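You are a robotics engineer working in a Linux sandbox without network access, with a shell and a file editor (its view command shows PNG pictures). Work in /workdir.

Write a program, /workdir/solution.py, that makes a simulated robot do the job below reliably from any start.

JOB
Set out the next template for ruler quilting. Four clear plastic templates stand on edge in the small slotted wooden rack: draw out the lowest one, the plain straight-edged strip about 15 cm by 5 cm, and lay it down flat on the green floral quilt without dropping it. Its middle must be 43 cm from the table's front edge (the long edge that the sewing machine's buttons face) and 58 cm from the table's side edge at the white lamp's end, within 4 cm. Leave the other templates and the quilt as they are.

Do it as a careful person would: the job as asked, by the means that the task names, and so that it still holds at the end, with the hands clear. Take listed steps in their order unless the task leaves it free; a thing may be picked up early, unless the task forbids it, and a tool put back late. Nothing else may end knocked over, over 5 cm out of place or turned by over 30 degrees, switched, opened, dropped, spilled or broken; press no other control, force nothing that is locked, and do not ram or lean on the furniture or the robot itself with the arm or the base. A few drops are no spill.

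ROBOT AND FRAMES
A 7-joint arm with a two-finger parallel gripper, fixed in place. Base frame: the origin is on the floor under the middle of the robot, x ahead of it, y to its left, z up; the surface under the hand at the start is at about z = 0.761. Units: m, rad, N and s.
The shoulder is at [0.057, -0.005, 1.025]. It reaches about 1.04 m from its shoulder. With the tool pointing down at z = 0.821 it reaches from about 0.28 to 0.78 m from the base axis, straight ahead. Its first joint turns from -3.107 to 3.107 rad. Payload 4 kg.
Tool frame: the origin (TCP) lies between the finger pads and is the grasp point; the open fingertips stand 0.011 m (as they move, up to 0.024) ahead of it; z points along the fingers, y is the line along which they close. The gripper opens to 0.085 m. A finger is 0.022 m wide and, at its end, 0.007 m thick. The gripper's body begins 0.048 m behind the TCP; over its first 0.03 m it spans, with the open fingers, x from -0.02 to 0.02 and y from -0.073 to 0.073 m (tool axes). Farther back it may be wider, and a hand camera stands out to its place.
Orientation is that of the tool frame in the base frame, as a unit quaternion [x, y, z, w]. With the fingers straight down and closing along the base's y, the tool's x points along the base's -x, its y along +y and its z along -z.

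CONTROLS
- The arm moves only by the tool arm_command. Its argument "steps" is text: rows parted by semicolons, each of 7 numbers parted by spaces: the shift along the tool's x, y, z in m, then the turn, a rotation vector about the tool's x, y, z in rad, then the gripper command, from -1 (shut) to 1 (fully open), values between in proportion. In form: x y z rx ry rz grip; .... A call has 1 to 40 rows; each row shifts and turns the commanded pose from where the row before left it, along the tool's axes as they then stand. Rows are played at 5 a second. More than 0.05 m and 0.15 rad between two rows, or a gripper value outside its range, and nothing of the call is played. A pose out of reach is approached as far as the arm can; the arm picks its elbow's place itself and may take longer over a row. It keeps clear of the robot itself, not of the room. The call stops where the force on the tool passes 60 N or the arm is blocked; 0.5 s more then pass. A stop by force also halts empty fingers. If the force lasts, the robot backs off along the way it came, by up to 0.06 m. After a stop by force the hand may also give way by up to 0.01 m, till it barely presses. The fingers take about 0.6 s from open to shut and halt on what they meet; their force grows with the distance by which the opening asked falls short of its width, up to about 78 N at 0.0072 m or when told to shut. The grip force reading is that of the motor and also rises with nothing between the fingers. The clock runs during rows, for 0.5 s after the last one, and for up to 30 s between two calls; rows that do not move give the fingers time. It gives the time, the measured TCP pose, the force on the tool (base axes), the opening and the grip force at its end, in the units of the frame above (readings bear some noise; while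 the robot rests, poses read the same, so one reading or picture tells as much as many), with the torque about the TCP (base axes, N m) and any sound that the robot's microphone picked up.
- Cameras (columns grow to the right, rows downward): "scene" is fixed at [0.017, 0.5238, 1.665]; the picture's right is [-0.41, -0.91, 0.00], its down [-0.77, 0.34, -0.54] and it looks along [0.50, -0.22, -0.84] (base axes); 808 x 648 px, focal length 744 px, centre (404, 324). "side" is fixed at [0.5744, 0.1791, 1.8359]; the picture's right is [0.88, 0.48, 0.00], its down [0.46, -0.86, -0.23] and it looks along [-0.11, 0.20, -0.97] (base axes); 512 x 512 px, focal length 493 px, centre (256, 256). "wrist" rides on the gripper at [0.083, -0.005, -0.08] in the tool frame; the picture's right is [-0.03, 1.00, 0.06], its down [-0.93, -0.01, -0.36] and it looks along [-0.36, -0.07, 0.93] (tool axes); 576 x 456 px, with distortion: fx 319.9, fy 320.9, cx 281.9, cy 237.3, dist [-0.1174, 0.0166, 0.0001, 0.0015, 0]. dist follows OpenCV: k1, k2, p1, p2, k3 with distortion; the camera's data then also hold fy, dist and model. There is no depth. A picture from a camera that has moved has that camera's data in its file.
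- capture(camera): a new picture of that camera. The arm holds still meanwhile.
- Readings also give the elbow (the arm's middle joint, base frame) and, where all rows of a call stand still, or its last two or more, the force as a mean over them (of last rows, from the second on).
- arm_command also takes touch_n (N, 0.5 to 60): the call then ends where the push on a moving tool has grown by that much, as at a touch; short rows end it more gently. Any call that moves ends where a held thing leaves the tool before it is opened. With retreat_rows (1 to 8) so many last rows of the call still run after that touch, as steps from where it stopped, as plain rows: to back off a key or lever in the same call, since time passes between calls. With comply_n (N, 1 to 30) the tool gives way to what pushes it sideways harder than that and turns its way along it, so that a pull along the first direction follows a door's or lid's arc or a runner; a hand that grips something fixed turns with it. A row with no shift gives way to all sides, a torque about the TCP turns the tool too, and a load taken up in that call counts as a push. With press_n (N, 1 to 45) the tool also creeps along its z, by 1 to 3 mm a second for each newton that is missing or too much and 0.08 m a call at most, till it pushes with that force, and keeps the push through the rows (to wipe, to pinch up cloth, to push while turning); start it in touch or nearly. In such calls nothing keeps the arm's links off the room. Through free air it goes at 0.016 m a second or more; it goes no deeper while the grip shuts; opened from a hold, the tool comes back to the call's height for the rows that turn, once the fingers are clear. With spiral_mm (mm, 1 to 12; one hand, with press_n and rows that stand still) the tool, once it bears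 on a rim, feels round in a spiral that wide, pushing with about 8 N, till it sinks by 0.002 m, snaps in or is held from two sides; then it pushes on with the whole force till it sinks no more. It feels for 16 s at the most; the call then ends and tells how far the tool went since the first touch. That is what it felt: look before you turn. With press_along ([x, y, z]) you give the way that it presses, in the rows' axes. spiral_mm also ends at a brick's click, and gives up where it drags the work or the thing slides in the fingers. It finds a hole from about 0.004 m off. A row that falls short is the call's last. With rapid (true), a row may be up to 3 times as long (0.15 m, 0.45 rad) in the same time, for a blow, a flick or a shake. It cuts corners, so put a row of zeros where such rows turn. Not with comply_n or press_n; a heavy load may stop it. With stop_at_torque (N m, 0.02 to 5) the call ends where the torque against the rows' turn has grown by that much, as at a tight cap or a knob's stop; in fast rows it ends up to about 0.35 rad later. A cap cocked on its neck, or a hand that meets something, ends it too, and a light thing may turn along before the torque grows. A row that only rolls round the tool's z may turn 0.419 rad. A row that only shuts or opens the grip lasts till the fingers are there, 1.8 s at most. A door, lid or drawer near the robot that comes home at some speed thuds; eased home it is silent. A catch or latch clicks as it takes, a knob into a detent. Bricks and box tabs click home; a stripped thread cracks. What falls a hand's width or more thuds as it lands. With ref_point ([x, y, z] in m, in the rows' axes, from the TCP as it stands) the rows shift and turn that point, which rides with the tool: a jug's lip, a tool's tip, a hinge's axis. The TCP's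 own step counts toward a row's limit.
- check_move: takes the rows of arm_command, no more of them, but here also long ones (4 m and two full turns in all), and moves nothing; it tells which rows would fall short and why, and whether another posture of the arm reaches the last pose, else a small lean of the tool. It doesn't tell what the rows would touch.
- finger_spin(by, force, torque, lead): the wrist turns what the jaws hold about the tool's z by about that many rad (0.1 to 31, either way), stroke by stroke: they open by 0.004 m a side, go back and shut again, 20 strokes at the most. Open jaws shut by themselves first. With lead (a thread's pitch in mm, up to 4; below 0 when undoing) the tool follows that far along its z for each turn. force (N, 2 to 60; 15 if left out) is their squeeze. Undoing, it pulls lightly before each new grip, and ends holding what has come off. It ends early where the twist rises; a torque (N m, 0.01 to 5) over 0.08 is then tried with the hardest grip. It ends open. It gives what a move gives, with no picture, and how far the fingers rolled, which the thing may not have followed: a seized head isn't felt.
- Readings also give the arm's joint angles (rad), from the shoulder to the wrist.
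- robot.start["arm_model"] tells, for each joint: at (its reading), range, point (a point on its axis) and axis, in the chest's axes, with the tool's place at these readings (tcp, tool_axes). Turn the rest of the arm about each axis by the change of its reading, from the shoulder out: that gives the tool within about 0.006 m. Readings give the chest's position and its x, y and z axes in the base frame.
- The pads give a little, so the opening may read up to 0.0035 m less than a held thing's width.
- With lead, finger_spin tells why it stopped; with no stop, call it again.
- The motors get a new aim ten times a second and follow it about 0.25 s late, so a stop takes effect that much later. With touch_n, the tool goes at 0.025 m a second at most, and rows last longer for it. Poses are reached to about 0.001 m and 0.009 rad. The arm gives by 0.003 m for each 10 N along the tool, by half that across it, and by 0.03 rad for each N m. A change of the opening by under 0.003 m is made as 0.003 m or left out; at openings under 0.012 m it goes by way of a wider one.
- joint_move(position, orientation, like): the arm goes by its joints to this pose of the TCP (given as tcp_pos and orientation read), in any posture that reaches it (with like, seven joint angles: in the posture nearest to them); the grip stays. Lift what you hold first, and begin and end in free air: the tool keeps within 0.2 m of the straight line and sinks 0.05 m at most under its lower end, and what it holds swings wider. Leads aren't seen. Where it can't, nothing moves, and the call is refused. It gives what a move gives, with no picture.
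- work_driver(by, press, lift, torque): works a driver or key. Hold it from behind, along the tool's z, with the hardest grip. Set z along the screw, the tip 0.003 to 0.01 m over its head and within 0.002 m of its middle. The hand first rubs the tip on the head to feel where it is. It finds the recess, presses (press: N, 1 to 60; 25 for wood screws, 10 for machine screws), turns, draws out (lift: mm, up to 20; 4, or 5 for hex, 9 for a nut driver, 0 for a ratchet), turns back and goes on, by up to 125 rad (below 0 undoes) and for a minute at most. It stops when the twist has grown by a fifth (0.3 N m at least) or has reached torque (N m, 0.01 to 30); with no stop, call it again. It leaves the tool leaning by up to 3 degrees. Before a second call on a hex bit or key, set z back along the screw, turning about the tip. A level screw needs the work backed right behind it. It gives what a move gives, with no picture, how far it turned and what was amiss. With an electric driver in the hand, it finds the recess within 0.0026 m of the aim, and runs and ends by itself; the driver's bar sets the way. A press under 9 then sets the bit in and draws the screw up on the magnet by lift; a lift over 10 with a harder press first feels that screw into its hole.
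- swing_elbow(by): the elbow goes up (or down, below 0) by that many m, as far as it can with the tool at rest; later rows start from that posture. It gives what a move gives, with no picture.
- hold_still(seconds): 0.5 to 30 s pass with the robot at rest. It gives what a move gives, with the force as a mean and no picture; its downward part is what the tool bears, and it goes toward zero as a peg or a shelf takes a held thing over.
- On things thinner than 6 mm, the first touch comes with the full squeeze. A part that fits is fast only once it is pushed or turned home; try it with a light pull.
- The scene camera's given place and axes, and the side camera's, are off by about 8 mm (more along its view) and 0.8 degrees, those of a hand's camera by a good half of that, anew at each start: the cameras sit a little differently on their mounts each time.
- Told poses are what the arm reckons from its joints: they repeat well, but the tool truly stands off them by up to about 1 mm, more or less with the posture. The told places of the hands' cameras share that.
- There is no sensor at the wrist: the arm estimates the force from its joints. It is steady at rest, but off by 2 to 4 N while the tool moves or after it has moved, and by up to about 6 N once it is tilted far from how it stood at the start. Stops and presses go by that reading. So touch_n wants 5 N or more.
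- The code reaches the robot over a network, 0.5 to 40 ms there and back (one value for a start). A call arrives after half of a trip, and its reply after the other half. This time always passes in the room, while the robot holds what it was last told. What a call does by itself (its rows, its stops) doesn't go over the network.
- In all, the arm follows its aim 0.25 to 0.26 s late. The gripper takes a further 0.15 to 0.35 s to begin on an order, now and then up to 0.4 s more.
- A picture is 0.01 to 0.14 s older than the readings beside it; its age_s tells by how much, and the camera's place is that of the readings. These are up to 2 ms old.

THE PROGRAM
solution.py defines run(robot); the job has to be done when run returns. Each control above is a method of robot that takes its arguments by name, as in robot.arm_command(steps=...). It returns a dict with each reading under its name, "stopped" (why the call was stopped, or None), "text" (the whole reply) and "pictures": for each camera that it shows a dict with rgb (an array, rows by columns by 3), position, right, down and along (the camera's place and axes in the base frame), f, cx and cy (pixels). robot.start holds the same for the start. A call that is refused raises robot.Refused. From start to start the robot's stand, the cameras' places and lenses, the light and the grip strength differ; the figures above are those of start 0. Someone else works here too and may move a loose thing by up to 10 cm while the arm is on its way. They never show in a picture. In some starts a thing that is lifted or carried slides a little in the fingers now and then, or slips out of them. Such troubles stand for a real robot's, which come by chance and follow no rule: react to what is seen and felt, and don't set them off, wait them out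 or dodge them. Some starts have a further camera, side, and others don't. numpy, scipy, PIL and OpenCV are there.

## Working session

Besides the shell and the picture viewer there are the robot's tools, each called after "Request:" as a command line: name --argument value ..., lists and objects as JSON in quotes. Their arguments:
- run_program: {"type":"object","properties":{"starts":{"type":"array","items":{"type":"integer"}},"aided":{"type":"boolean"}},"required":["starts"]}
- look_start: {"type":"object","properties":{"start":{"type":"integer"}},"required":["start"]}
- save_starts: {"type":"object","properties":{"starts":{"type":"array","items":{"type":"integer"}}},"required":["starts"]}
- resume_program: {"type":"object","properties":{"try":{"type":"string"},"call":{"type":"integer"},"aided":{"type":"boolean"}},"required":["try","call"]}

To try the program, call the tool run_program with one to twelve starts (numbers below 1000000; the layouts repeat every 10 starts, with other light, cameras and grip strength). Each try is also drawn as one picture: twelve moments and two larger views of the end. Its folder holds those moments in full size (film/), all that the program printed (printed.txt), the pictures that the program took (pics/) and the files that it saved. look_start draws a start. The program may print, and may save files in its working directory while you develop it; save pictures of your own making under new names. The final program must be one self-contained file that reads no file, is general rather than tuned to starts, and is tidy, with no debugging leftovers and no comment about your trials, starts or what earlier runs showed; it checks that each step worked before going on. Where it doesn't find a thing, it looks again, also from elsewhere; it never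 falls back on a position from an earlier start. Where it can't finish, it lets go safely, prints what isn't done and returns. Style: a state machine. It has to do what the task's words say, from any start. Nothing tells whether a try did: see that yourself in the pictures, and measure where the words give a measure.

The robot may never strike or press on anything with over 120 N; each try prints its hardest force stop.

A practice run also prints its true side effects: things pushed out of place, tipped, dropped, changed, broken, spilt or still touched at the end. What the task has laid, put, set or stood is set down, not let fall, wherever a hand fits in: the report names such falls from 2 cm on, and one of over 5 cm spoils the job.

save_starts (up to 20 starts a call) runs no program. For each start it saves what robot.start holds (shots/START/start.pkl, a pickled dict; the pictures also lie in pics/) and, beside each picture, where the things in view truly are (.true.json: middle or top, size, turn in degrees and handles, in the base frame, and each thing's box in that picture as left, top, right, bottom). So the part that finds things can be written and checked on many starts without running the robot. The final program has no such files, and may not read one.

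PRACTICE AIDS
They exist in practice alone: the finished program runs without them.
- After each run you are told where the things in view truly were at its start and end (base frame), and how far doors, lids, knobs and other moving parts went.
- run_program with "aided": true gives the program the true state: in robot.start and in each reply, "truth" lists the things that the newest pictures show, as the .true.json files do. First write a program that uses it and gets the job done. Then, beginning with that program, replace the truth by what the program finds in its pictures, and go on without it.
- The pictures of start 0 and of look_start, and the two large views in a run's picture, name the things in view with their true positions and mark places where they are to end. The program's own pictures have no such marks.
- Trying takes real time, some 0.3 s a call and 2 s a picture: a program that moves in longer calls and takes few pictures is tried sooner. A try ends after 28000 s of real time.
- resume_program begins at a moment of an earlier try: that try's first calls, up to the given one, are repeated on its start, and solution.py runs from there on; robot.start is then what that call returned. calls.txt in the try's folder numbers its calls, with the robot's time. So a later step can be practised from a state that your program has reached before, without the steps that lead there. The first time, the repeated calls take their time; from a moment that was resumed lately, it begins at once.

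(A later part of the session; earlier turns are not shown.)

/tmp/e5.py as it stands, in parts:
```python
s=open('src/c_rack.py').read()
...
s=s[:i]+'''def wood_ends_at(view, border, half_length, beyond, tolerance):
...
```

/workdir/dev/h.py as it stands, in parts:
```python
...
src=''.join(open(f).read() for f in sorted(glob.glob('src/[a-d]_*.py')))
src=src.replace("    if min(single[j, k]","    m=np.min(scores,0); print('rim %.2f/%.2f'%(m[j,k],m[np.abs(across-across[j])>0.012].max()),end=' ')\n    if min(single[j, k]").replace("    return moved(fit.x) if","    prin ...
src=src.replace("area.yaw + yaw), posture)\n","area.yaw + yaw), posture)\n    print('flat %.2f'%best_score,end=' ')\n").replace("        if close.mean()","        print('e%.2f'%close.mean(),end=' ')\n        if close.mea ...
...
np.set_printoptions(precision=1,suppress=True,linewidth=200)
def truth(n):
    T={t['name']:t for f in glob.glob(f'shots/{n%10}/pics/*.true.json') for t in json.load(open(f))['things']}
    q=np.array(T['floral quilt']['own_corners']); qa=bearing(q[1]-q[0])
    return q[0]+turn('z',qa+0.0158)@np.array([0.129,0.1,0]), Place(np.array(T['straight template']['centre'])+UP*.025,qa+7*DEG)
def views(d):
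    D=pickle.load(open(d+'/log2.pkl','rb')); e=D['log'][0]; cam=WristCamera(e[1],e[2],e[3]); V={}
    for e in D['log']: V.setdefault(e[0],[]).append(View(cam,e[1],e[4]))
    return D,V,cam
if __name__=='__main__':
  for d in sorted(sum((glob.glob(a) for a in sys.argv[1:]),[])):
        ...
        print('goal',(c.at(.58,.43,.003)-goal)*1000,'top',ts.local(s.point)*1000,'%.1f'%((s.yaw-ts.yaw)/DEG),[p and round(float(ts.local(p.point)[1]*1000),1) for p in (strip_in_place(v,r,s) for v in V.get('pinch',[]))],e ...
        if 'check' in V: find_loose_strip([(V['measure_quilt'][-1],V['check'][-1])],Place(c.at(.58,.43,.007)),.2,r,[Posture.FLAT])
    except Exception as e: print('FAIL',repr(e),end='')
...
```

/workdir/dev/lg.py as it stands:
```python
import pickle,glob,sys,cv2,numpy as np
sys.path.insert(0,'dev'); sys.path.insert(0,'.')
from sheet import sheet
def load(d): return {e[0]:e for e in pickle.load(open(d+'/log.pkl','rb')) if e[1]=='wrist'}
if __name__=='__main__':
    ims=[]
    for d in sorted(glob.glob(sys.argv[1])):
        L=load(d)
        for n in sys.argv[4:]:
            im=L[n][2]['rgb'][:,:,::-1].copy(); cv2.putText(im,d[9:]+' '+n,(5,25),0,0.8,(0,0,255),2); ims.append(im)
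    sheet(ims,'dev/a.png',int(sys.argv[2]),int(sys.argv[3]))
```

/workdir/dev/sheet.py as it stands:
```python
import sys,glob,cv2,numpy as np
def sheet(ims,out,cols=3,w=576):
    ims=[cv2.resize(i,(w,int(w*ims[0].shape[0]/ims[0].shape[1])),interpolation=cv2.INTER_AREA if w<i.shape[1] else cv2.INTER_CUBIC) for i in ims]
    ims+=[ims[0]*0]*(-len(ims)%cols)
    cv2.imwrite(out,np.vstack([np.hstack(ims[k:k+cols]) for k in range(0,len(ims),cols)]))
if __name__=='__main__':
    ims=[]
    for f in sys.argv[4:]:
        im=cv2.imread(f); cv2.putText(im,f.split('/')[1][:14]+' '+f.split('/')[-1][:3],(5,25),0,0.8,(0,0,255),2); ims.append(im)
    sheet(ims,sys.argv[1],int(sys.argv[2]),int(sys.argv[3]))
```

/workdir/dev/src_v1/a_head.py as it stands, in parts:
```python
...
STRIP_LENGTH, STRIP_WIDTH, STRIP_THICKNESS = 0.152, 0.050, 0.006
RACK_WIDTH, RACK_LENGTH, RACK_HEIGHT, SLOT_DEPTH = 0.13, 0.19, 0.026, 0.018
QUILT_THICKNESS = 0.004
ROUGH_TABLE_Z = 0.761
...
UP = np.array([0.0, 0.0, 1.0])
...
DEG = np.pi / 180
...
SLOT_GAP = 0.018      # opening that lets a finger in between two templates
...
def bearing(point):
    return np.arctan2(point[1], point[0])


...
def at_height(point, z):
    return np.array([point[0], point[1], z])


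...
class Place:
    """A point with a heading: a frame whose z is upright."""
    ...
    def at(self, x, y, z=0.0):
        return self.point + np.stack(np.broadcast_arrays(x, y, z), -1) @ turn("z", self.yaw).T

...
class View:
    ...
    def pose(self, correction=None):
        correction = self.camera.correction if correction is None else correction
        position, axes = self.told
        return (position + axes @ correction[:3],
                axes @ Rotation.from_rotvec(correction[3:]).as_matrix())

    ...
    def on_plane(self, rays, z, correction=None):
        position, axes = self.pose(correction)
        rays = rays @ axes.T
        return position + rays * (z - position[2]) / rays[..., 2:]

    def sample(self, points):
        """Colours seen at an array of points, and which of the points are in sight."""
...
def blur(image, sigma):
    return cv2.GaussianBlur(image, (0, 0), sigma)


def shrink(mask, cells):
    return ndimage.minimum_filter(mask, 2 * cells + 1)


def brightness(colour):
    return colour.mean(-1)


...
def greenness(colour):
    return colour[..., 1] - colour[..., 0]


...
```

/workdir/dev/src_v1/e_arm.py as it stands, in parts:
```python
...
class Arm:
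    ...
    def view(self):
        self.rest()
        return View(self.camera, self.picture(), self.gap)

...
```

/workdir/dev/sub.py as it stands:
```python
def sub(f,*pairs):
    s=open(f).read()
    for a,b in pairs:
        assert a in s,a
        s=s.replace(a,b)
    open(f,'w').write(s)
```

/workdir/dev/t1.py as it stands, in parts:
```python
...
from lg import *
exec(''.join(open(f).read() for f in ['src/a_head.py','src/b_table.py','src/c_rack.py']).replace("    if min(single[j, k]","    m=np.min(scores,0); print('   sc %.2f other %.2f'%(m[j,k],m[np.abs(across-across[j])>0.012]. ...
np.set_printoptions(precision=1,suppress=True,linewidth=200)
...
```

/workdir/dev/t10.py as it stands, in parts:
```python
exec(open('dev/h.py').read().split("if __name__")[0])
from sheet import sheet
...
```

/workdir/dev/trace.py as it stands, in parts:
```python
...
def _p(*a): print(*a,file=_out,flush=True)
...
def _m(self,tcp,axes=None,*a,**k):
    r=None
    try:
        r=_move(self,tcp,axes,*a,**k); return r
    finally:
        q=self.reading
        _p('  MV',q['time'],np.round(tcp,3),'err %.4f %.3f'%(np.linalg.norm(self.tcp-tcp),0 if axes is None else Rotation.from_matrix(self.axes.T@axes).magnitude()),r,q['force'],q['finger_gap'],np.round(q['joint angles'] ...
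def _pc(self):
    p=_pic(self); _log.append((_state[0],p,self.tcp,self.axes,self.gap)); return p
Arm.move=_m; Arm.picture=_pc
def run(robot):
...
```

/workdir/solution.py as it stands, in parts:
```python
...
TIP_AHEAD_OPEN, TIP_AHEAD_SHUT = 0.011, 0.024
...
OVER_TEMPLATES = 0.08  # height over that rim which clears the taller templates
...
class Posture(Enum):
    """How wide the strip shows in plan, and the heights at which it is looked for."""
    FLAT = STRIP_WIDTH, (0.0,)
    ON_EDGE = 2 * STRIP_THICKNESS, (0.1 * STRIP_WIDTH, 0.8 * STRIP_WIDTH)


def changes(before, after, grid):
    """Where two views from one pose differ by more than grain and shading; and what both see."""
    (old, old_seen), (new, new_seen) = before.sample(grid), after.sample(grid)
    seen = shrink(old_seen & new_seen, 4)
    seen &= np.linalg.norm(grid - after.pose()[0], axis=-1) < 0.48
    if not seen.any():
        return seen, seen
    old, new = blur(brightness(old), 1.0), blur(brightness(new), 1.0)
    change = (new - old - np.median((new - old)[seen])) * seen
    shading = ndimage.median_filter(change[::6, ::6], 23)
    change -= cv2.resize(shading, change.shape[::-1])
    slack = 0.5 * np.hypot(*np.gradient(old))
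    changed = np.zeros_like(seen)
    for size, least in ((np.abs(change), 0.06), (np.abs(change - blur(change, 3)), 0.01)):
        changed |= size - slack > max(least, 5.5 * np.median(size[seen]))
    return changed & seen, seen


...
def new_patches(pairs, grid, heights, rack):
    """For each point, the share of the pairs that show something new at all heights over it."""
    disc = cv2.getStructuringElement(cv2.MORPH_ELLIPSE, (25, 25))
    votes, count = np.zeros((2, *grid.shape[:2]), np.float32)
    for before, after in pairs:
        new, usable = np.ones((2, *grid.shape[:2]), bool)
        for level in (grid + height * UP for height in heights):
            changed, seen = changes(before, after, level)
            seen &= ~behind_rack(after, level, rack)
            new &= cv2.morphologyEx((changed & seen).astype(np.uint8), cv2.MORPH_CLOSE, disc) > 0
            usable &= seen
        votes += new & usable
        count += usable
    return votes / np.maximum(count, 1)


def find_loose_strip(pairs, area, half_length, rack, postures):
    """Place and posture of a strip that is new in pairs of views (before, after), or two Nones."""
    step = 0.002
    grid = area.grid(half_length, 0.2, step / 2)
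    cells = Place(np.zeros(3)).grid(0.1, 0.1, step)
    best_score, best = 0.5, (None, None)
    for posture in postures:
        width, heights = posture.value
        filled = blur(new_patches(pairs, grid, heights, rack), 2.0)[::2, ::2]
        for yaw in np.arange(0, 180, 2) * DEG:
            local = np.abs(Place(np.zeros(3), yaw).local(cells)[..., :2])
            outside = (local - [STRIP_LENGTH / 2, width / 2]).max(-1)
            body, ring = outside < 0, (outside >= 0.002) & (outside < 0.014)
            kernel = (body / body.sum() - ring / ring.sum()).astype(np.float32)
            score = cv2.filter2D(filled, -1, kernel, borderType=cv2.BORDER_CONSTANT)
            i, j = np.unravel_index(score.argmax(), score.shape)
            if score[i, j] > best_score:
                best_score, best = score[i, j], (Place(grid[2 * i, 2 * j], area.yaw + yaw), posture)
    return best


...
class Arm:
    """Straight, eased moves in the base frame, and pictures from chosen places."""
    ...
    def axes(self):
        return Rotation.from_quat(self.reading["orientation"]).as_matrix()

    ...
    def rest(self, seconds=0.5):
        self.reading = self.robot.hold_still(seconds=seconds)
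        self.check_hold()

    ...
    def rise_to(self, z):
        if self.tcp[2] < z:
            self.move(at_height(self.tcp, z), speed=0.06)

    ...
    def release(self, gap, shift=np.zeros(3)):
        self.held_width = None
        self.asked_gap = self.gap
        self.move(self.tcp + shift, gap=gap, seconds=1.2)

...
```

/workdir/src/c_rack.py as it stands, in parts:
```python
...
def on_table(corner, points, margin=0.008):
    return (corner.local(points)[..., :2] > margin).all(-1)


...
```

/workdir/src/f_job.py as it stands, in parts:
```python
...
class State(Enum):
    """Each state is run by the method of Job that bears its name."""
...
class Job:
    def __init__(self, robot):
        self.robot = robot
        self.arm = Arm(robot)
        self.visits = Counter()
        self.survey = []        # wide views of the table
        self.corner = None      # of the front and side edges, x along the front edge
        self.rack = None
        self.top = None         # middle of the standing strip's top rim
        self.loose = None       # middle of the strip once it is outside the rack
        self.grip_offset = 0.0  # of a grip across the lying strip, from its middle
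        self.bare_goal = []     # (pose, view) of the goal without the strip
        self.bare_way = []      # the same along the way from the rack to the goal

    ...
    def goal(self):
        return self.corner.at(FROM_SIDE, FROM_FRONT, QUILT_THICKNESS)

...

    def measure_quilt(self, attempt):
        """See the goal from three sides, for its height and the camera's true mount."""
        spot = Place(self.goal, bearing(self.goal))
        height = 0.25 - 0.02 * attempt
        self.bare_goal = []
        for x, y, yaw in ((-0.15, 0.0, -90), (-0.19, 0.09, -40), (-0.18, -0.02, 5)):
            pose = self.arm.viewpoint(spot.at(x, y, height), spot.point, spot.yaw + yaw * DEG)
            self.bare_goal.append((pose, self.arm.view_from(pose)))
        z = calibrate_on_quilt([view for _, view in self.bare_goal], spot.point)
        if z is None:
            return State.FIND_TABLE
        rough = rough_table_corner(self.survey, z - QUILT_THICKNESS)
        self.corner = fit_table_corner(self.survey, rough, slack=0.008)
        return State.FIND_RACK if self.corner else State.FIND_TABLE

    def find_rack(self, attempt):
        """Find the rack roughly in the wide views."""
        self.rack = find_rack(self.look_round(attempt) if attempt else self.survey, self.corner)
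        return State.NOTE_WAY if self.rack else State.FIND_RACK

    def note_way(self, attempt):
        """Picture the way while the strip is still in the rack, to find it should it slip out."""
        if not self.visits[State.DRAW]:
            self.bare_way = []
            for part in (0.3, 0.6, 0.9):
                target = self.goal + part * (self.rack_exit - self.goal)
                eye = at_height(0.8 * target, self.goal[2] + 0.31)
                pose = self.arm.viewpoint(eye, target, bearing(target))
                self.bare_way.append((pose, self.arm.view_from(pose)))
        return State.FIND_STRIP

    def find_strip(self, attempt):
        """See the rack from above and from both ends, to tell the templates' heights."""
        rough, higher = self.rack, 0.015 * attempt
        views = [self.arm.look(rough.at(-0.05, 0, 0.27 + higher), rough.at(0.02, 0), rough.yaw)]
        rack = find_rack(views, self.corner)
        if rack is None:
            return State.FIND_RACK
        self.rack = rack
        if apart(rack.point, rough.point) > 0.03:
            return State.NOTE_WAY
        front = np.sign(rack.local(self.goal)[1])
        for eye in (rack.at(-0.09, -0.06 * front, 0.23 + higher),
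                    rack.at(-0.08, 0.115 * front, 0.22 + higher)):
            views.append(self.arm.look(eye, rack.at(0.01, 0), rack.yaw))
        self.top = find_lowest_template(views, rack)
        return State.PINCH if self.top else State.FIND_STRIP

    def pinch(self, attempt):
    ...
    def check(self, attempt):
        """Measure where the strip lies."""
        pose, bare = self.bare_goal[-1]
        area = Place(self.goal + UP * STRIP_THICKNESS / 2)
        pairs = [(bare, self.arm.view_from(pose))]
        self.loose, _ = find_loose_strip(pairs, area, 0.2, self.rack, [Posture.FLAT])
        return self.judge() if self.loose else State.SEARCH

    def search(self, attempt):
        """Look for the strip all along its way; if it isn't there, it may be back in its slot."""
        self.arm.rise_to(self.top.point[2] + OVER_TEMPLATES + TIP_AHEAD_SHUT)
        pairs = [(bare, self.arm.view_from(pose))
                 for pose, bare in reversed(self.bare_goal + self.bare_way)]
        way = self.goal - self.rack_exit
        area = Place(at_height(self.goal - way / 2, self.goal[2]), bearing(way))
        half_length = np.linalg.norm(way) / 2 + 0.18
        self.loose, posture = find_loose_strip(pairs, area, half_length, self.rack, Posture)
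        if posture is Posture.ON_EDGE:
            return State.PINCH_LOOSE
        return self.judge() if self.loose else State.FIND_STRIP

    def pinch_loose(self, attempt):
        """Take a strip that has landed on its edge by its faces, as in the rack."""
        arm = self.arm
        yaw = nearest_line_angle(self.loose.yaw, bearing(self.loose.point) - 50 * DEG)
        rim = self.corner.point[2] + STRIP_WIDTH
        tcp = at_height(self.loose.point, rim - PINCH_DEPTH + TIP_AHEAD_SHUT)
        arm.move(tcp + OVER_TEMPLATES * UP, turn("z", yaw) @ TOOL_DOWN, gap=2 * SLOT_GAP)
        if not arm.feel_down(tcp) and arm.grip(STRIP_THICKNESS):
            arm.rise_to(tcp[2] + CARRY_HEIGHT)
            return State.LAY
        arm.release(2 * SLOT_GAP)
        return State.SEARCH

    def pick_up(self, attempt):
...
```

View /workdir/dev/s.png

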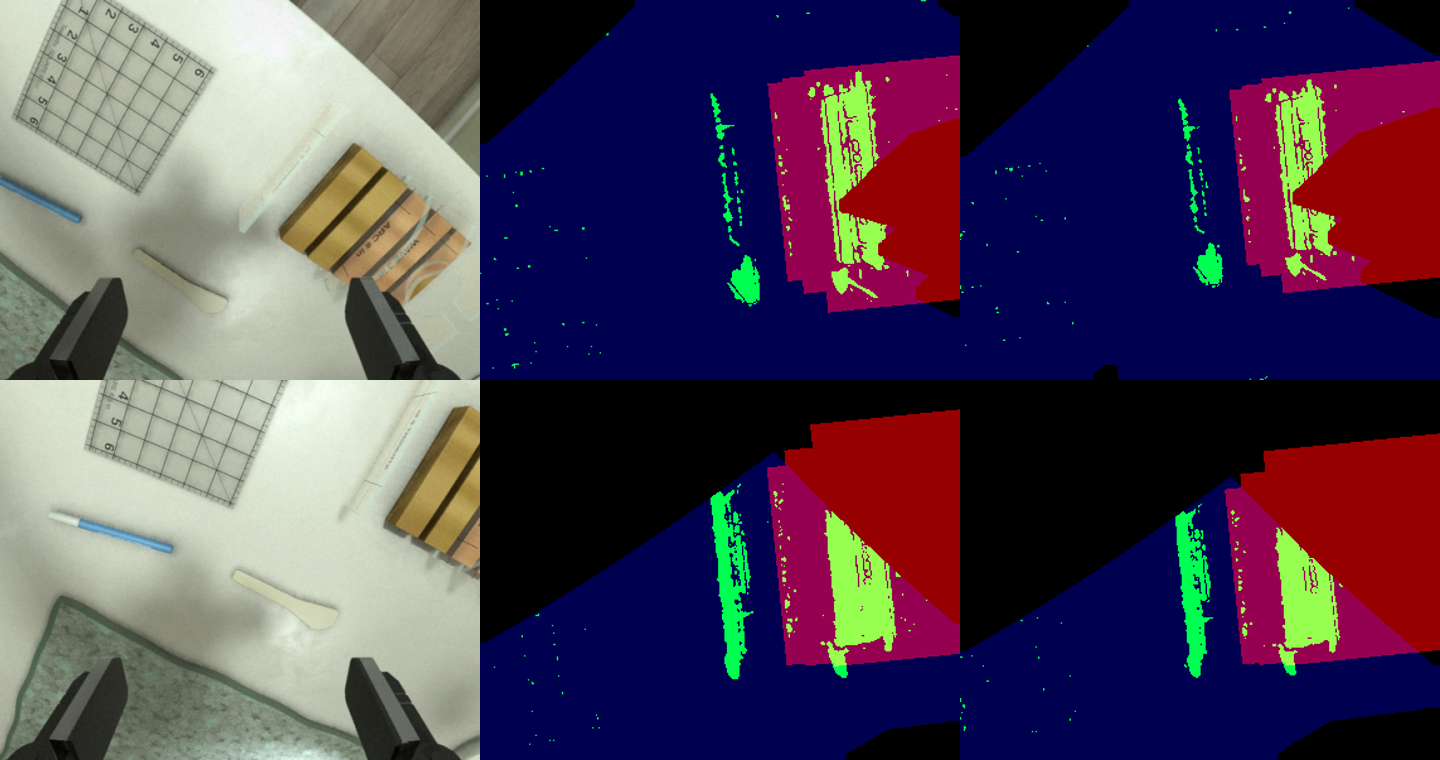

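```bash
cd /workdir && cp src/d_flat.py dev/d_flat_v2.py && cat > src/d_flat.py <<'EOF'
# ---------------------------------------------------------------- strip outside the rack

class Posture(Enum):
    """How wide the strip shows in plan, and the heights at which it is looked for."""
    FLAT = STRIP_WIDTH, (0.0,)
    ON_EDGE = 2 * STRIP_THICKNESS, (0.2 * STRIP_WIDTH, 0.7 * STRIP_WIDTH)


def changes(before, after, grid):
    """Where two views from one pose differ by more than grain and shading; and what both see."""
    (old, old_seen), (new, new_seen) = before.sample(grid), after.sample(grid)
    seen = shrink(old_seen & new_seen, 4)
    seen &= np.linalg.norm(grid - after.pose()[0], axis=-1) < 0.48
    changed = np.zeros_like(seen)
    if not seen.any():
        return changed, seen
    for seen_as, sigma, least in ((brightness, 1.0, 0.05), (greenness, 1.5, 0.012)):
        was = blur(seen_as(old), sigma)
        change = blur(seen_as(new), sigma) - was
        change = (change - np.median(change[seen])) * seen
        shading = ndimage.median_filter(change[::6, ::6], 23)
        change -= cv2.resize(shading, change.shape[::-1])
        slack = 0.5 * sigma * np.hypot(*np.gradient(was))
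        for size, floor in ((np.abs(change), least), (np.abs(change - blur(change, 3)), 0.008)):
            changed |= size - slack > max(floor, 5.5 * np.median(size[seen]))
    return changed & seen, seen


def free_table(view, grid, corner, rack):
    """The points of a grid that are seen against the table, and not through the rack."""
    rays = view.rays(grid)
    free = on_table(corner, view.on_plane(rays, corner.point[2]))
    for height in (-RACK_HEIGHT, 0.0, STRIP_WIDTH - SLOT_DEPTH):
        local = np.abs(rack.local(view.on_plane(rays, rack.point[2] + height)))
        free &= (local[..., 0] > STRIP_LENGTH / 2 + 0.005) | (local[..., 1] > RACK_LENGTH / 2)
    return shrink(free, 4)


def new_patches(pairs, grid, heights, corner, rack):
    """For each point, the share of the pairs that show something new at all heights over it."""
    disc = cv2.getStructuringElement(cv2.MORPH_ELLIPSE, (25, 25))
    votes, count = np.zeros((2, *grid.shape[:2]), np.float32)
    for before, after in pairs:
        new, usable = np.ones((2, *grid.shape[:2]), bool)
        for level in (grid + height * UP for height in heights):
            changed, seen = changes(before, after, level)
            seen &= free_table(after, level, corner, rack)
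            new &= cv2.morphologyEx((changed & seen).astype(np.uint8), cv2.MORPH_CLOSE, disc) > 0
            usable &= seen
        votes += new & usable
        count += usable
    return votes / np.maximum(count, 1)


def find_loose_strip(pairs, area, half_length, corner, rack, postures):
    """Place and posture of a strip that is new in pairs of views (before, after), or two Nones."""
    step = 0.002
    grid = area.grid(half_length, 0.2, step / 2)
    cells = Place(np.zeros(3)).grid(0.1, 0.1, step)
    best_score, best = 0.5, (None, None)
    for posture in postures:
        width, heights = posture.value
        filled = blur(new_patches(pairs, grid, heights, corner, rack), 2.0)[::2, ::2]
        for yaw in np.arange(0, 180, 2) * DEG:
            local = np.abs(Place(np.zeros(3), yaw).local(cells)[..., :2])
            outside = (local - [STRIP_LENGTH / 2, width / 2]).max(-1)
            body, ring = outside < 0, (outside >= 0.002) & (outside < 0.014)
            kernel = (body / body.sum() - ring / ring.sum()).astype(np.float32)
            score = cv2.filter2D(filled, -1, kernel, borderType=cv2.BORDER_CONSTANT)
            i, j = np.unravel_index(score.argmax(), score.shape)
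            if score[i, j] > best_score:
                best_score, best = score[i, j], (Place(grid[2 * i, 2 * j], area.yaw + yaw), posture)
    return best


EOF
cat > dev/t6.py <<'EOF'
exec(open('dev/h.py').read().split("src=src.replace")[0])
S_=[]
src=src.replace("            i, j = np.unravel_index(score.argmax(), score.shape)\n            if score[i, j] > best_score","            S_.append(score)\n            i, j = np.unravel_index(score.argmax(), score.shape)\n            if score[i, j] > best_score")
import re; src=re.sub(r"best = 0\.\d+, \(None","best = 0.0, (None",src)
exec(src)
exec("def truth"+open('dev/h.py').read().split("def truth")[1].split("if __name__")[0])
np.set_printoptions(precision=0,suppress=True,linewidth=200)
def rep():
    m=np.max(S_,0); S_.clear(); i,j=np.unravel_index(m.argmax(),m.shape); I,J=np.indices(m.shape)
    return '%.2f/%.2f'%(m[i,j],m[np.hypot(I-i,J-j)>65].max())
for d in sorted(sum((glob.glob(a) for a in sys.argv[1:]),[])):
    if not glob.glob(d+'/log2.pkl'): continue
    D,V,cam=views(d)
    if 'rack' not in D: continue
    cam.correction=D['corr']; c=Place(*D['corner']); r=Place(*D['rack']); goal=c.at(.58,.43,.004)
    if 'check' in V:
        p,_=find_loose_strip([(V['measure_quilt'][-1],V['check'][-1])],Place(goal+.003*UP),.2,c,r,[Posture.FLAT]); print(d[5:],'chk',rep(),(p.point-goal)[:2]*1000,end='; ')
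    if 'search' not in V: continue
    ex=r.at(0,np.sign(r.local(goal)[1])*(RACK_LENGTH/2+.05)); way=goal-ex
    area=Place(at_height(goal-way/2,goal[2]),bearing(way))
    bare=(V['measure_quilt'][-3:]+V.get('note_way',V.get('find_rack'))[-3:])[::-1]
    pairs=list(zip(bare,V['search'][:6])); print()
    for e in Posture:
        t=time.time(); p,_=find_loose_strip(pairs,area,np.linalg.norm(way)/2+.18,c,r,[e]); print('   ',d[5:],e.name,rep(),p.point*1000,round(p.yaw/DEG),'%.1fs'%(time.time()-t))
EOF
python - <<'EOF'
exec(open('dev/sub.py').read())
sub('src/f_job.py',("0.2, self.rack, [Posture.FLAT])","0.2, self.corner, self.rack, [Posture.FLAT])"),
("""        half_length = np.linalg.norm(way) / 2 + 0.18
        self.loose, posture = find_loose_strip(pairs, area, half_length, self.rack, Posture)
""","""        self.loose, posture = find_loose_strip(pairs, area, np.linalg.norm(way) / 2 + 0.18,
                                               self.corner, self.rack, Posture)
"""))
sub('dev/h.py',(".2,r,[Posture",".2,c,r,[Posture"))
EOF
python dev/t6.py 'runs/00[589]_*' 'runs/012_*'
```

```text
005_start20 chk 0.72/0.41 [ 2. -8.]; 005_start21 chk 0.77/0.67 [ 2. -2.]; 005_start23 chk 0.78/0.44 [ 0. -8.]; 005_start24 chk 0.76/0.32 [ 2. -4.]; 005_start25 chk 0.83/0.38 [ 0. -2.]; 008_start30 chk 0.86/0.59 [ 2. -2.]; 
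    008_start30 FLAT 0.72/0.44 [447. 354. 765.] -4 1.4s
    008_start30 ON_EDGE 0.52/0.30 [445. 354. 765.] -6 2.4s

    008_start31 FLAT 0.51/0.33 [447. 247. 769.] -4 1.5s
    008_start31 ON_EDGE 0.82/0.32 [448. 240. 769.] -10 2.5s
008_start32 chk 0.80/0.11 [-2.  2.]; 
    008_start32 FLAT 0.70/0.34 [776. 104. 768.] -23 1.4s
    008_start32 ON_EDGE 0.50/0.30 [752.  88. 768.] -23 2.4s
008_start34 chk 0.76/0.43 [10.  8.]; 008_start35 chk 0.84/0.52 [-2. -2.]; 008_start39 chk 0.87/0.17 [-2.  2.]; 009_start1040 chk 0.71/0.34 [18. -8.]; 009_start10949 chk 0.62/0.56 [ 2. -2.]; 009_start2141 chk 0.87/0.43 [-2. -4.]; 009_start3242 chk 0.72/0.46 [  2. -10.]; 009_start4343 chk 0.87/0.31 [ 0. -2.]; 009_start52006 chk 0.74/0.36 [ 2. -2.]; 009_start5444 chk 0.70/0.69 [-2. -6.]; 009_start6545 chk 0.72/0.45 [-2. -2.]; 009_start73118 chk 0.87/0.31 [-2.  0.]; 009_start7646 chk 0.85/0.16 [ 2. -2.]; 009_start8747 chk 0.69/0.52 [-4. -4.]; 009_start9848 chk 0.77/0.49 [-2. -4.]; 012_start31 chk 0.72/0.27 [  0. -12.]; 
    012_start31 FLAT 0.54/0.20 [443. 250. 770.] -4 1.4s
    012_start31 ON_EDGE 0.77/0.29 [446. 242. 770.] -8 2.6s
012_start43 chk 0.83/0.28 [12. 10.]; 012_start45 chk 0.71/0.19 [-2.  2.]; 
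    012_start45 FLAT 0.67/0.62 [630. 104. 759.] 149 1.4s
    012_start45 ON_EDGE 0.53/0.51 [338.  88. 759.] 27 2.6s

    012_start46 FLAT 0.45/0.30 [338. 381. 755.] 14 1.5s
    012_start46 ON_EDGE 0.82/0.27 [340. 374. 755.] 6 2.6s
012_start48 chk 0.85/0.33 [10.  4.]; 
```

```bash
cd /workdir && cat > dev/t11.py <<'EOF'
exec(open('dev/h.py').read().split("src=src.replace")[0])
M=[]
src=src.replace("            changed |= size - slack > max(floor, 5.5 * np.median(size[seen]))","            M.append(seen&(size - slack > max(floor, 5.5 * np.median(size[seen])))); print('%.3f'%(5.5*np.median(size[seen])),end=' ')")
exec(src)
exec("def truth"+open('dev/h.py').read().split("def truth")[1].split("if __name__")[0])
from sheet import sheet
ims=[]
for d in sys.argv[1:]:
    D,V,cam=views(d); cam.correction=D['corr']; c=Place(*D['corner']); goal=c.at(.58,.43,.007)
    if 'search' in V: b,a,g=V['note_way'][-1],V['search'][0],Place(np.array([.4,.15,goal[2]])).grid(.2,.2,.001)
    else: b,a,g=V['measure_quilt'][-1],V['check'][-1],Place(goal).grid(.2,.2,.001)
    M.clear(); changes(b,a,g); print()
    o,n=b.sample(g)[0],a.sample(g)[0]
    f=lambda x,k: cv2.cvtColor(np.clip(128+k*(x-np.median(x)),0,255).astype(np.uint8),cv2.COLOR_GRAY2BGR)
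    ims+=[f(blur(brightness(n-o),1),900),f(blur(greenness(n-o),1.5),3000),(np.dstack([M[0]*0,M[0],M[1]])*255).astype(np.uint8),(np.dstack([M[0]*0,M[2],M[3]])*255).astype(np.uint8)]
sheet(ims,'dev/s.png',4,330)
EOF
python dev/t11.py runs/009_start5444 runs/009_start10949 runs/012_start45
```

```text
0.059 0.034 0.022 0.014 
0.060 0.040 0.025 0.016 
0.040 0.014 0.008 0.005 
```

View /workdir/dev/s.png

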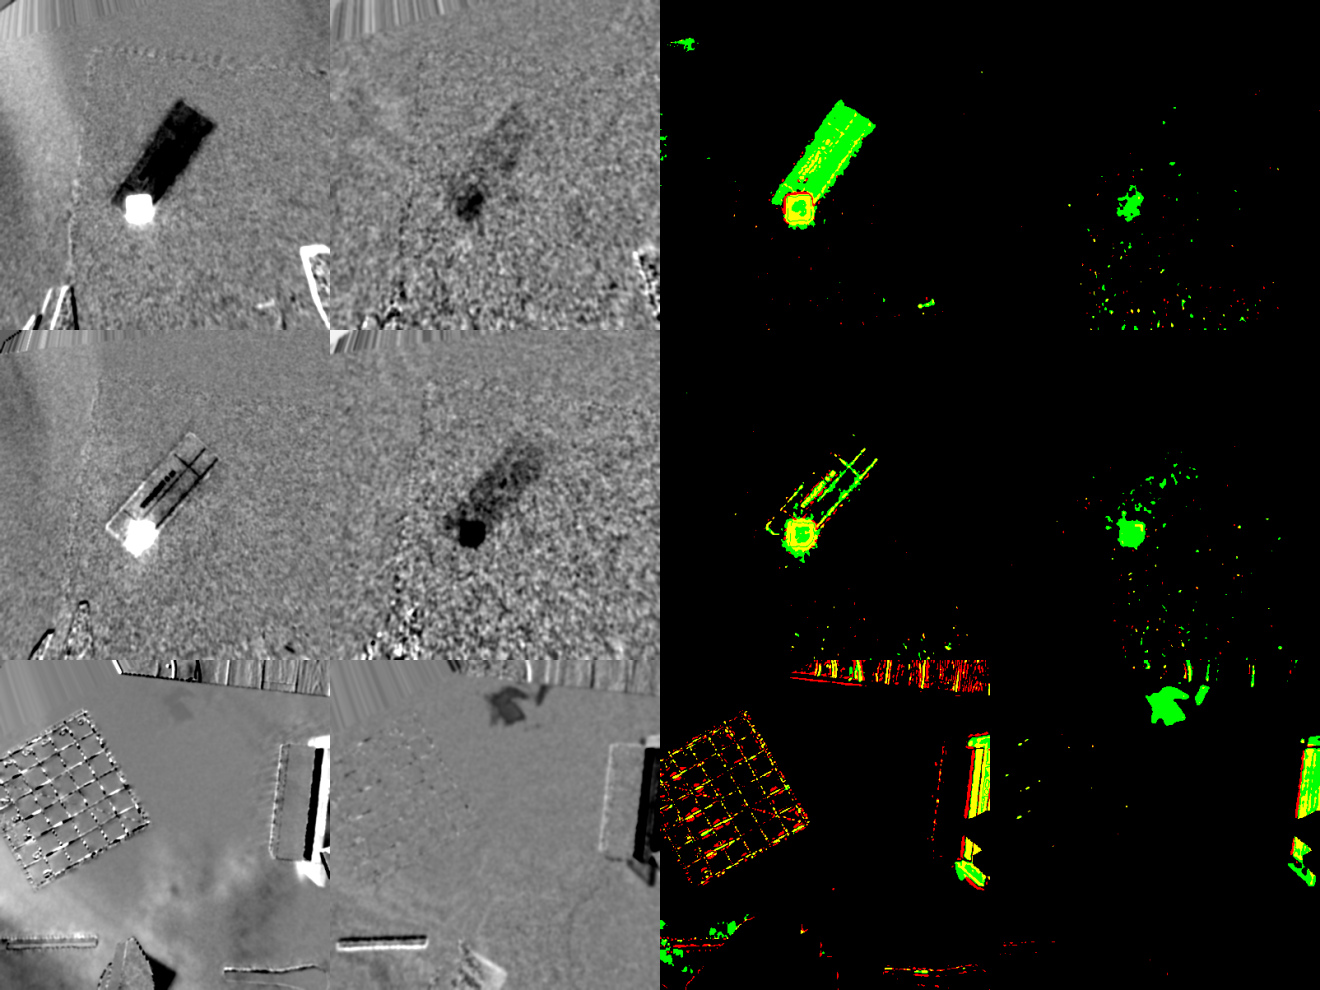

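```bash
cd /workdir && python - <<'EOF'
exec(open('dev/sub.py').read())
sub('src/d_flat.py',
("slack = 0.5 * sigma * np.hypot(*np.gradient(was))","slack = 0.5 * sigma * ndimage.maximum_filter(np.hypot(*np.gradient(was)), 3)"),
("    return changed & seen, seen\n","""    labels, _ = ndimage.label(changed & seen, np.ones((3, 3)))
    return (labels > 0) & (np.bincount(labels.ravel()) >= 25)[labels], seen
"""))
EOF
python dev/t6.py 'runs/00[589]_*' 'runs/012_*'
```

```text
005_start20 chk 0.88/0.05 [ 4. -6.]; 005_start21 chk 0.82/0.02 [ 4. -2.]; 005_start23 chk 0.79/0.32 [  2. -10.]; 005_start24 chk 0.81/0.07 [ 4. -4.]; 005_start25 chk 0.91/0.11 [ 0. -2.]; 008_start30 chk 0.67/0.01 [2. 2.]; 
    008_start30 FLAT 0.70/0.16 [444. 352. 765.] -4 1.5s
    008_start30 ON_EDGE 0.58/0.12 [443. 355. 765.] -6 2.4s

    008_start31 FLAT 0.48/0.08 [447. 247. 769.] -4 1.4s
    008_start31 ON_EDGE 0.84/0.10 [448. 240. 769.] -8 2.7s
008_start32 chk 0.85/0.03 [-2.  2.]; 
    008_start32 FLAT 0.79/0.04 [776. 104. 768.] -23 1.8s
    008_start32 ON_EDGE 0.50/0.00 [754.  87. 768.] -23 2.8s
008_start34 chk 0.88/0.05 [10.  8.]; 008_start35 chk 0.89/0.04 [-2. -4.]; 008_start39 chk 0.90/0.09 [0. 2.]; 009_start1040 chk 0.69/0.04 [ 8. -6.]; 009_start10949 chk 0.71/0.00 [ 4. -4.]; 009_start2141 chk 0.91/0.18 [-2. -4.]; 009_start3242 chk 0.79/0.01 [ 2. -6.]; 009_start4343 chk 0.90/0.03 [ 0. -2.]; 009_start52006 chk 0.88/0.05 [ 4. -4.]; 009_start5444 chk 0.90/0.04 [ 0. -4.]; 009_start6545 chk 0.88/0.04 [ 0. -2.]; 009_start73118 chk 0.91/0.19 [-2.  0.]; 009_start7646 chk 0.88/0.10 [ 2. -2.]; 009_start8747 chk 0.88/0.03 [-2. -4.]; 009_start9848 chk 0.92/0.03 [-2. -4.]; 012_start31 chk 0.77/0.27 [ 2. -8.]; 
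    012_start31 FLAT 0.47/0.10 [443. 248. 770.] -4 1.4s
    012_start31 ON_EDGE 0.80/0.10 [446. 242. 770.] -8 2.5s
012_start43 chk 0.88/0.26 [12. 10.]; 012_start45 chk 0.81/0.18 [-2.  2.]; 
    012_start45 FLAT 0.72/0.26 [630. 104. 759.] 149 1.7s
    012_start45 ON_EDGE 0.51/0.25 [613.  88. 759.] 149 2.8s

    012_start46 FLAT 0.44/0.12 [338. 381. 755.] 14 1.6s
    012_start46 ON_EDGE 0.81/0.10 [340. 374. 755.] 6 2.8s
012_start48 chk 0.79/0.01 [12.  4.]; 
```

```bash
cd /workdir && python - <<'EOF'
exec(open('dev/sub.py').read())
sub('src/d_flat.py',
("best = 0.5, (None","best = 0.45, (None"),
("and not through the rack.","and not through the rack's slots."),
("(-RACK_HEIGHT, 0.0, STRIP_WIDTH - SLOT_DEPTH)","(-SLOT_DEPTH, 0.0, STRIP_WIDTH - SLOT_DEPTH)"),
("(local[..., 1] > RACK_LENGTH / 2)","(local[..., 1] > SLOTS_SPAN / 2)"))
sub('src/a_head.py',("RACK_WIDTH, RACK_LENGTH, RACK_HEIGHT, SLOT_DEPTH = 0.13, 0.19, 0.026, 0.018\n","RACK_WIDTH, RACK_LENGTH, RACK_HEIGHT = 0.13, 0.19, 0.026\nSLOT_DEPTH, SLOTS_SPAN = 0.018, 0.135\n"))
sub('src/f_job.py',
("        self.grip_offset = 0.0 ","        self.postures = list(Posture)  # that a lost strip may have\n        self.grip_offset = 0.0 "),
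("self.corner, self.rack, Posture)","self.corner, self.rack, self.postures)"),
("        arm.release(2 * SLOT_GAP)\n","        arm.release(2 * SLOT_GAP)\n        self.postures = [Posture.FLAT]\n"))
sub('dev/trace.py',("np.round(q['joint angles'],1).tolist())","np.round(q['joint angles'],1).tolist(),getattr(self,'why',''))"),("Arm.move=_m;","_rest=Arm.rest\ndef _r(self,*a):\n    if self.reading.get('stopped'): _p('   STOP',self.reading['stopped'])\n    return _rest(self,*a)\nArm.rest=_r; Arm.move=_m;"))
EOF
python dev/t6.py 'runs/008_start3[012]' 'runs/012_start31' 'runs/012_start4[56]'
(cat src/*.py dev/trace.py; cat <<'EOF'
FROM_SIDE=0.64
_run=run
def run(robot):
    _run(robot)
    a=Arm(robot); a.rest(); 
    r=robot.arm_command(steps='; '.join(' '.join('%.4f'%v for v in [*(a.axes.T@np.array([0,0,0.02])),0,0,0,1]) for _ in range(20)))
    print(repr(r['stopped']), r['tcp_pos'], list(r)); print(r['text'][:400])
EOF
) > solution.py; python -c "import solution"
```

```text
008_start30 chk 0.67/0.01 [2. 2.]; 
    008_start30 FLAT 0.70/0.16 [444. 352. 765.] -4 1.5s
    008_start30 ON_EDGE 0.58/0.12 [443. 355. 765.] -6 2.4s

    008_start31 FLAT 0.48/0.08 [447. 247. 769.] -4 1.5s
    008_start31 ON_EDGE 0.84/0.10 [448. 240. 769.] -8 2.6s
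008_start32 chk 0.85/0.03 [-2.  2.]; 
    008_start32 FLAT 0.79/0.04 [776. 104. 768.] -23 1.5s
    008_start32 ON_EDGE 0.50/0.00 [754.  87. 768.] -23 2.7s
012_start31 chk 0.77/0.27 [ 2. -8.]; 
    012_start31 FLAT 0.47/0.10 [443. 248. 770.] -4 1.5s
    012_start31 ON_EDGE 0.80/0.10 [446. 242. 770.] -8 2.7s
012_start45 chk 0.81/0.18 [-2.  2.]; 
    012_start45 FLAT 0.72/0.26 [630. 104. 759.] 149 1.6s
    012_start45 ON_EDGE 0.51/0.25 [613.  88. 759.] 149 2.9s

    012_start46 FLAT 0.44/0.12 [338. 381. 755.] 14 1.5s
    012_start46 ON_EDGE 0.81/0.10 [340. 374. 755.] 6 2.6s
```

Request:
run_program --starts '[59,56]'

```text
start 59: the program ran to its end; ended at 96 s after 71 calls; force stops 0; side effects: none; picture: runs/013_start59/film.png
truly, at the start (base frame, m): straight template middle [0.407, 0.317, 0.785], turned 177.0 degrees; floral quilt middle [1.03, 0.2, 0.755], its own corners [[0.702, -0.032, 0.756], [1.262, -0.128, 0.756], [1.358, 0.432, 0.756], [0.798, 0.528, 0.756]], 100% lying open; square ruler middle [0.415, 0.031, 0.754], turned -15.0 degrees; fabric marker middle [0.597, 0.014, 0.757], turned 5.0 degrees; marker cap middle [0.603, -0.042, 0.757], turned 5.0 degrees; seam creaser middle [0.609, 0.214, 0.755], turned -101.0 degrees; arc template middle [0.409, 0.357, 0.798], turned -3.0 degrees; wave template middle [0.411, 0.397, 0.804], turned -3.0 degrees; template rack middle [0.41, 0.377, 0.765], turned -3.0 degrees; circle template middle [0.413, 0.437, 0.815], turned -3.0 degrees
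truly, at the end (base frame, m): straight template middle [0.908, 0.047, 0.759], turned 138.0 degrees; floral quilt middle [1.03, 0.2, 0.755], its own corners [[0.702, -0.032, 0.756], [1.262, -0.128, 0.756], [1.358, 0.432, 0.756], [0.798, 0.528, 0.756]], 100% lying open; fabric marker middle [0.597, 0.014, 0.757], turned 5.0 degrees; marker cap middle [0.603, -0.042, 0.757], turned 5.0 degrees; tension dial middle [1.078, 0.16, 0.94], turned to 0.0 degrees (shut -40.0, open 40.0); start-stop button middle [1.074, 0.168, 0.872], slid to -0.0 (shut 0.0, open 0.003); thread take-up middle [1.102, 0.16, 0.933], slid to -0.0 (shut -0.002, open 0.036); presser foot lever middle [1.028, 0.253, 0.872], turned to -0.0 degrees (shut 0.0, open 50.0); needle bar middle [1.073, 0.206, 0.816], slid to -0.0 (shut -0.001, open 0.033); seam creaser middle [0.609, 0.214, 0.755], turned -101.0 degrees; ruler foot middle [1.073, 0.22, 0.811], slid to -0.0 (shut 0.0, open 0.011); curl template middle [1.078, 0.221, 0.759], turned 121.0 degrees; square ruler middle [0.415, 0.031, 0.754], turned -15.0 degrees
truly, parts that move: tension dial turns from -40 (shut) to 40 (open) degrees: 0 at the start, 0 to 0 on the way, 0 at the end; presser foot lever turns from 0 (shut) to 50 (open) degrees: -0 at the start, -0 to -0 on the way, -0 at the end; needle bar slides from -1 (shut) to 33 (open) mm: -0 at the start, -0 to -0 on the way, -0 at the end; ruler foot slides from 0 (shut) to 11 (open) mm: -0 at the start, -0 to -0 on the way, -0 at the end; start-stop button slides from 0 (shut) to 3 (open) mm: -0 at the start, -0 to -0 on the way, -0 at the end; thread take-up slides from -2 (shut) to 36 (open) mm: -0 at the start, -0 to -0 on the way, -0 at the end; daylight lamp button slides from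 0 (shut) to 3 (open) mm: -0 at the start, -0 to -0 on the way, -0 at the end
Done: the template lies flat on the quilt, 43.2 cm from the front edge and 64.4 cm from the side edge.
None [0.8207, 0.0236, 0.9314] ['stopped', 'text', 'time', 'tcp_pos', 'orientation', 'force', 'wrist_torque', 'finger_gap', 'finger_force', 'joint angles', 'elbow', 'out of reach, approached as far as the arm can', "joints allow a turn about the tool's z of", 'chest position', 'chest axes', 'pictures']
time: 96.3
tcp_pos: [0.8207, 0.0236, 0.9314]
orientation: [0.016, 0.991, 0.096, 0.091]
force: [1.7, 0.2, 1.1]
wrist_torque: [-0.09, 0.2, -0.03]
finger_gap: 0.0853
finger_force: 0.0
joint angles: [-0.073, 1.292, -1.237, 0.082, 1.03, 1.632, 3.072]
elbow: [0.4611, -0.039, 1.1461]
out of reach, approached as far as the arm can: row 1 (row 1: joint 7 at its end (1 is at the shoulder); short by 0.009 m

start 56: the program ran to its end; ended at 98 s after 71 calls; force stops 0; side effects: none; picture: runs/013_start56/film.png
truly, at the start (base frame, m): straight template middle [0.333, 0.455, 0.783], turned -174.0 degrees; floral quilt middle [0.967, 0.431, 0.753], its own corners [[0.677, 0.153, 0.754], [1.245, 0.141, 0.754], [1.257, 0.709, 0.754], [0.689, 0.721, 0.754]], 100% lying open; square ruler middle [0.408, 0.19, 0.752], turned 8.0 degrees; marker cap middle [0.58, 0.129, 0.755], turned 14.0 degrees; fabric marker middle [0.566, 0.183, 0.755], turned 14.0 degrees
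truly, at the end (base frame, m): straight template middle [0.861, 0.255, 0.757], turned 152.0 degrees; floral quilt middle [0.967, 0.431, 0.753], its own corners [[0.677, 0.153, 0.754], [1.245, 0.141, 0.754], [1.257, 0.709, 0.754], [0.689, 0.721, 0.754]], 100% lying open; tension dial middle [1.021, 0.399, 0.938], turned to 0.0 degrees (shut -40.0, open 40.0); fabric marker middle [0.566, 0.183, 0.755], turned 14.0 degrees; marker cap middle [0.58, 0.129, 0.755], turned 14.0 degrees; start-stop button middle [1.015, 0.406, 0.87], slid to -0.0 (shut 0.0, open 0.003); thread take-up middle [1.044, 0.402, 0.931], slid to -0.0 (shut -0.002, open 0.036); presser foot lever middle [0.957, 0.483, 0.871], turned to -0.0 degrees (shut 0.0, open 50.0); needle bar middle [1.008, 0.443, 0.814], slid to -0.0 (shut -0.001, open 0.033); ruler foot middle [1.007, 0.458, 0.809], slid to -0.0 (shut 0.0, open 0.011); seam creaser middle [0.537, 0.389, 0.753], turned 92.0 degrees; curl template middle [1.011, 0.46, 0.757], turned 130.0 degrees; square ruler middle [0.408, 0.19, 0.752], turned 8.0 degrees
truly, parts that move: tension dial turns from -40 (shut) to 40 (open) degrees: 0 at the start, 0 to 0 on the way, 0 at the end; presser foot lever turns from 0 (shut) to 50 (open) degrees: -0 at the start, -0 to -0 on the way, -0 at the end; needle bar slides from -1 (shut) to 33 (open) mm: -0 at the start, -0 to -0 on the way, -0 at the end; ruler foot slides from 0 (shut) to 11 (open) mm: -0 at the start, -0 to -0 on the way, -0 at the end; start-stop button slides from 0 (shut) to 3 (open) mm: -0 at the start, -0 to -0 on the way, -0 at the end; thread take-up slides from -2 (shut) to 36 (open) mm: -0 at the start, -0 to -0 on the way, -0 at the end; daylight lamp button slides from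 0 (shut) to 3 (open) mm: -0 at the start, -0 to -0 on the way, -0 at the end
Done: the template lies flat on the quilt, 42.7 cm from the front edge and 63.4 cm from the side edge.
None [0.7847, 0.2196, 0.9516] ['stopped', 'text', 'time', 'tcp_pos', 'orientation', 'force', 'wrist_torque', 'finger_gap', 'finger_force', 'joint angles', 'elbow', 'out of reach, approached as far as the arm can', "joints allow a turn about the tool's z of", 'chest position', 'chest axes', 'pictures']
time: 98.5
tcp_pos: [0.7847, 0.2196, 0.9516]
orientation: [-0.11, 0.987, 0.079, 0.083]
force: [-1.0, 0.2, -1.3]
wrist_torque: [0.1, -0.22, 0.11]
finger_gap: 0.0851
finger_force: 0.0
joint angles: [0.239, 1.272, -1.496, 0.033, 1.356, 1.674, 3.065]
elbow: [0.452, 0.084, 1.1548]
out of reach, approached as far as the arm can: row 2 (row 2: joint 4, 7 at its end (1 is at the shoulder); short by 0.021
```

```bash
cd /workdir && python - <<'EOF'
exec(open('dev/sub.py').read())
sub('src/f_job.py',
("        return State.PINCH if self.top else State.FIND_STRIP\n","""        if self.top:
            return State.PINCH
        return State.SEARCH if self.visits[State.DRAW] else State.FIND_STRIP
"""),
("self.arm.rise_to(self.top.point[2] + OVER_TEMPLATES + TIP_AHEAD_SHUT)","self.arm.rise_to(self.rack.point[2] + STRIP_WIDTH + OVER_TEMPLATES)"))
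EOF
(cat src/*.py dev/trace.py dev/inject.py; echo "PLAN={6:('drop',0.0),2:('early',(0.042,0.033)),4:('drop',0.2)}") > solution.py && python -c "import solution"; grep -A9 "STATE lay" runs/013_start59/trace.txt | cut -c1-200
```

```text
STATE lay 0 71.7
  MV 79.0 [0.89  0.029 0.826] err 0.0012 0.004 True [0.4, 2.5, -2.2] 0.006 [-0.4, 1.3, -0.7, 0.6, -0.0, 0.8, 2.7] 
   STOP stopped in row 12: the force on the tool changed by as much as was asked; the commanded pose now lies on the row's line, as far along as the tool got
  MV 83.1 [0.89  0.029 0.781] err 0.0148 0.000 False [2.1, 2.1, -0.4] 0.006 [-0.4, 1.4, -0.7, 0.6, -0.0, 0.8, 2.8] 
  MV 84.8 [0.89  0.029 0.797] err 0.0010 0.000 True [-0.6, 2.3, -3.0] 0.0281 [-0.4, 1.4, -0.7, 0.6, -0.0, 0.8, 2.8] 
  MV 86.2 [0.888 0.025 0.79 ] err 0.0011 0.000 True [1.7, 1.5, -3.1] 0.0281 [-0.4, 1.4, -0.7, 0.7, -0.0, 0.8, 2.8] 
  MV 88.1 [0.87  0.007 0.791] err 0.0008 0.000 True [1.5, 1.2, -2.5] 0.0281 [-0.4, 1.4, -0.7, 0.8, -0.0, 0.8, 2.8] 
  MV 89.6 [ 0.832 -0.034  0.848] err 0.0009 0.000 True [1.1, 2.6, -1.0] 0.0281 [-0.6, 1.2, -0.8, 0.9, -0.0, 0.8, 2.8] 
STATE check 0 89.6
  MV 92.5 [0.817 0.044 0.947] err 0.0333 0.301 True [1.0, 0.0, 0.5] 0.0688 [-0.1, 1.3, -0.8, 0.2, 0.6, 1.6, 3.1] 
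```

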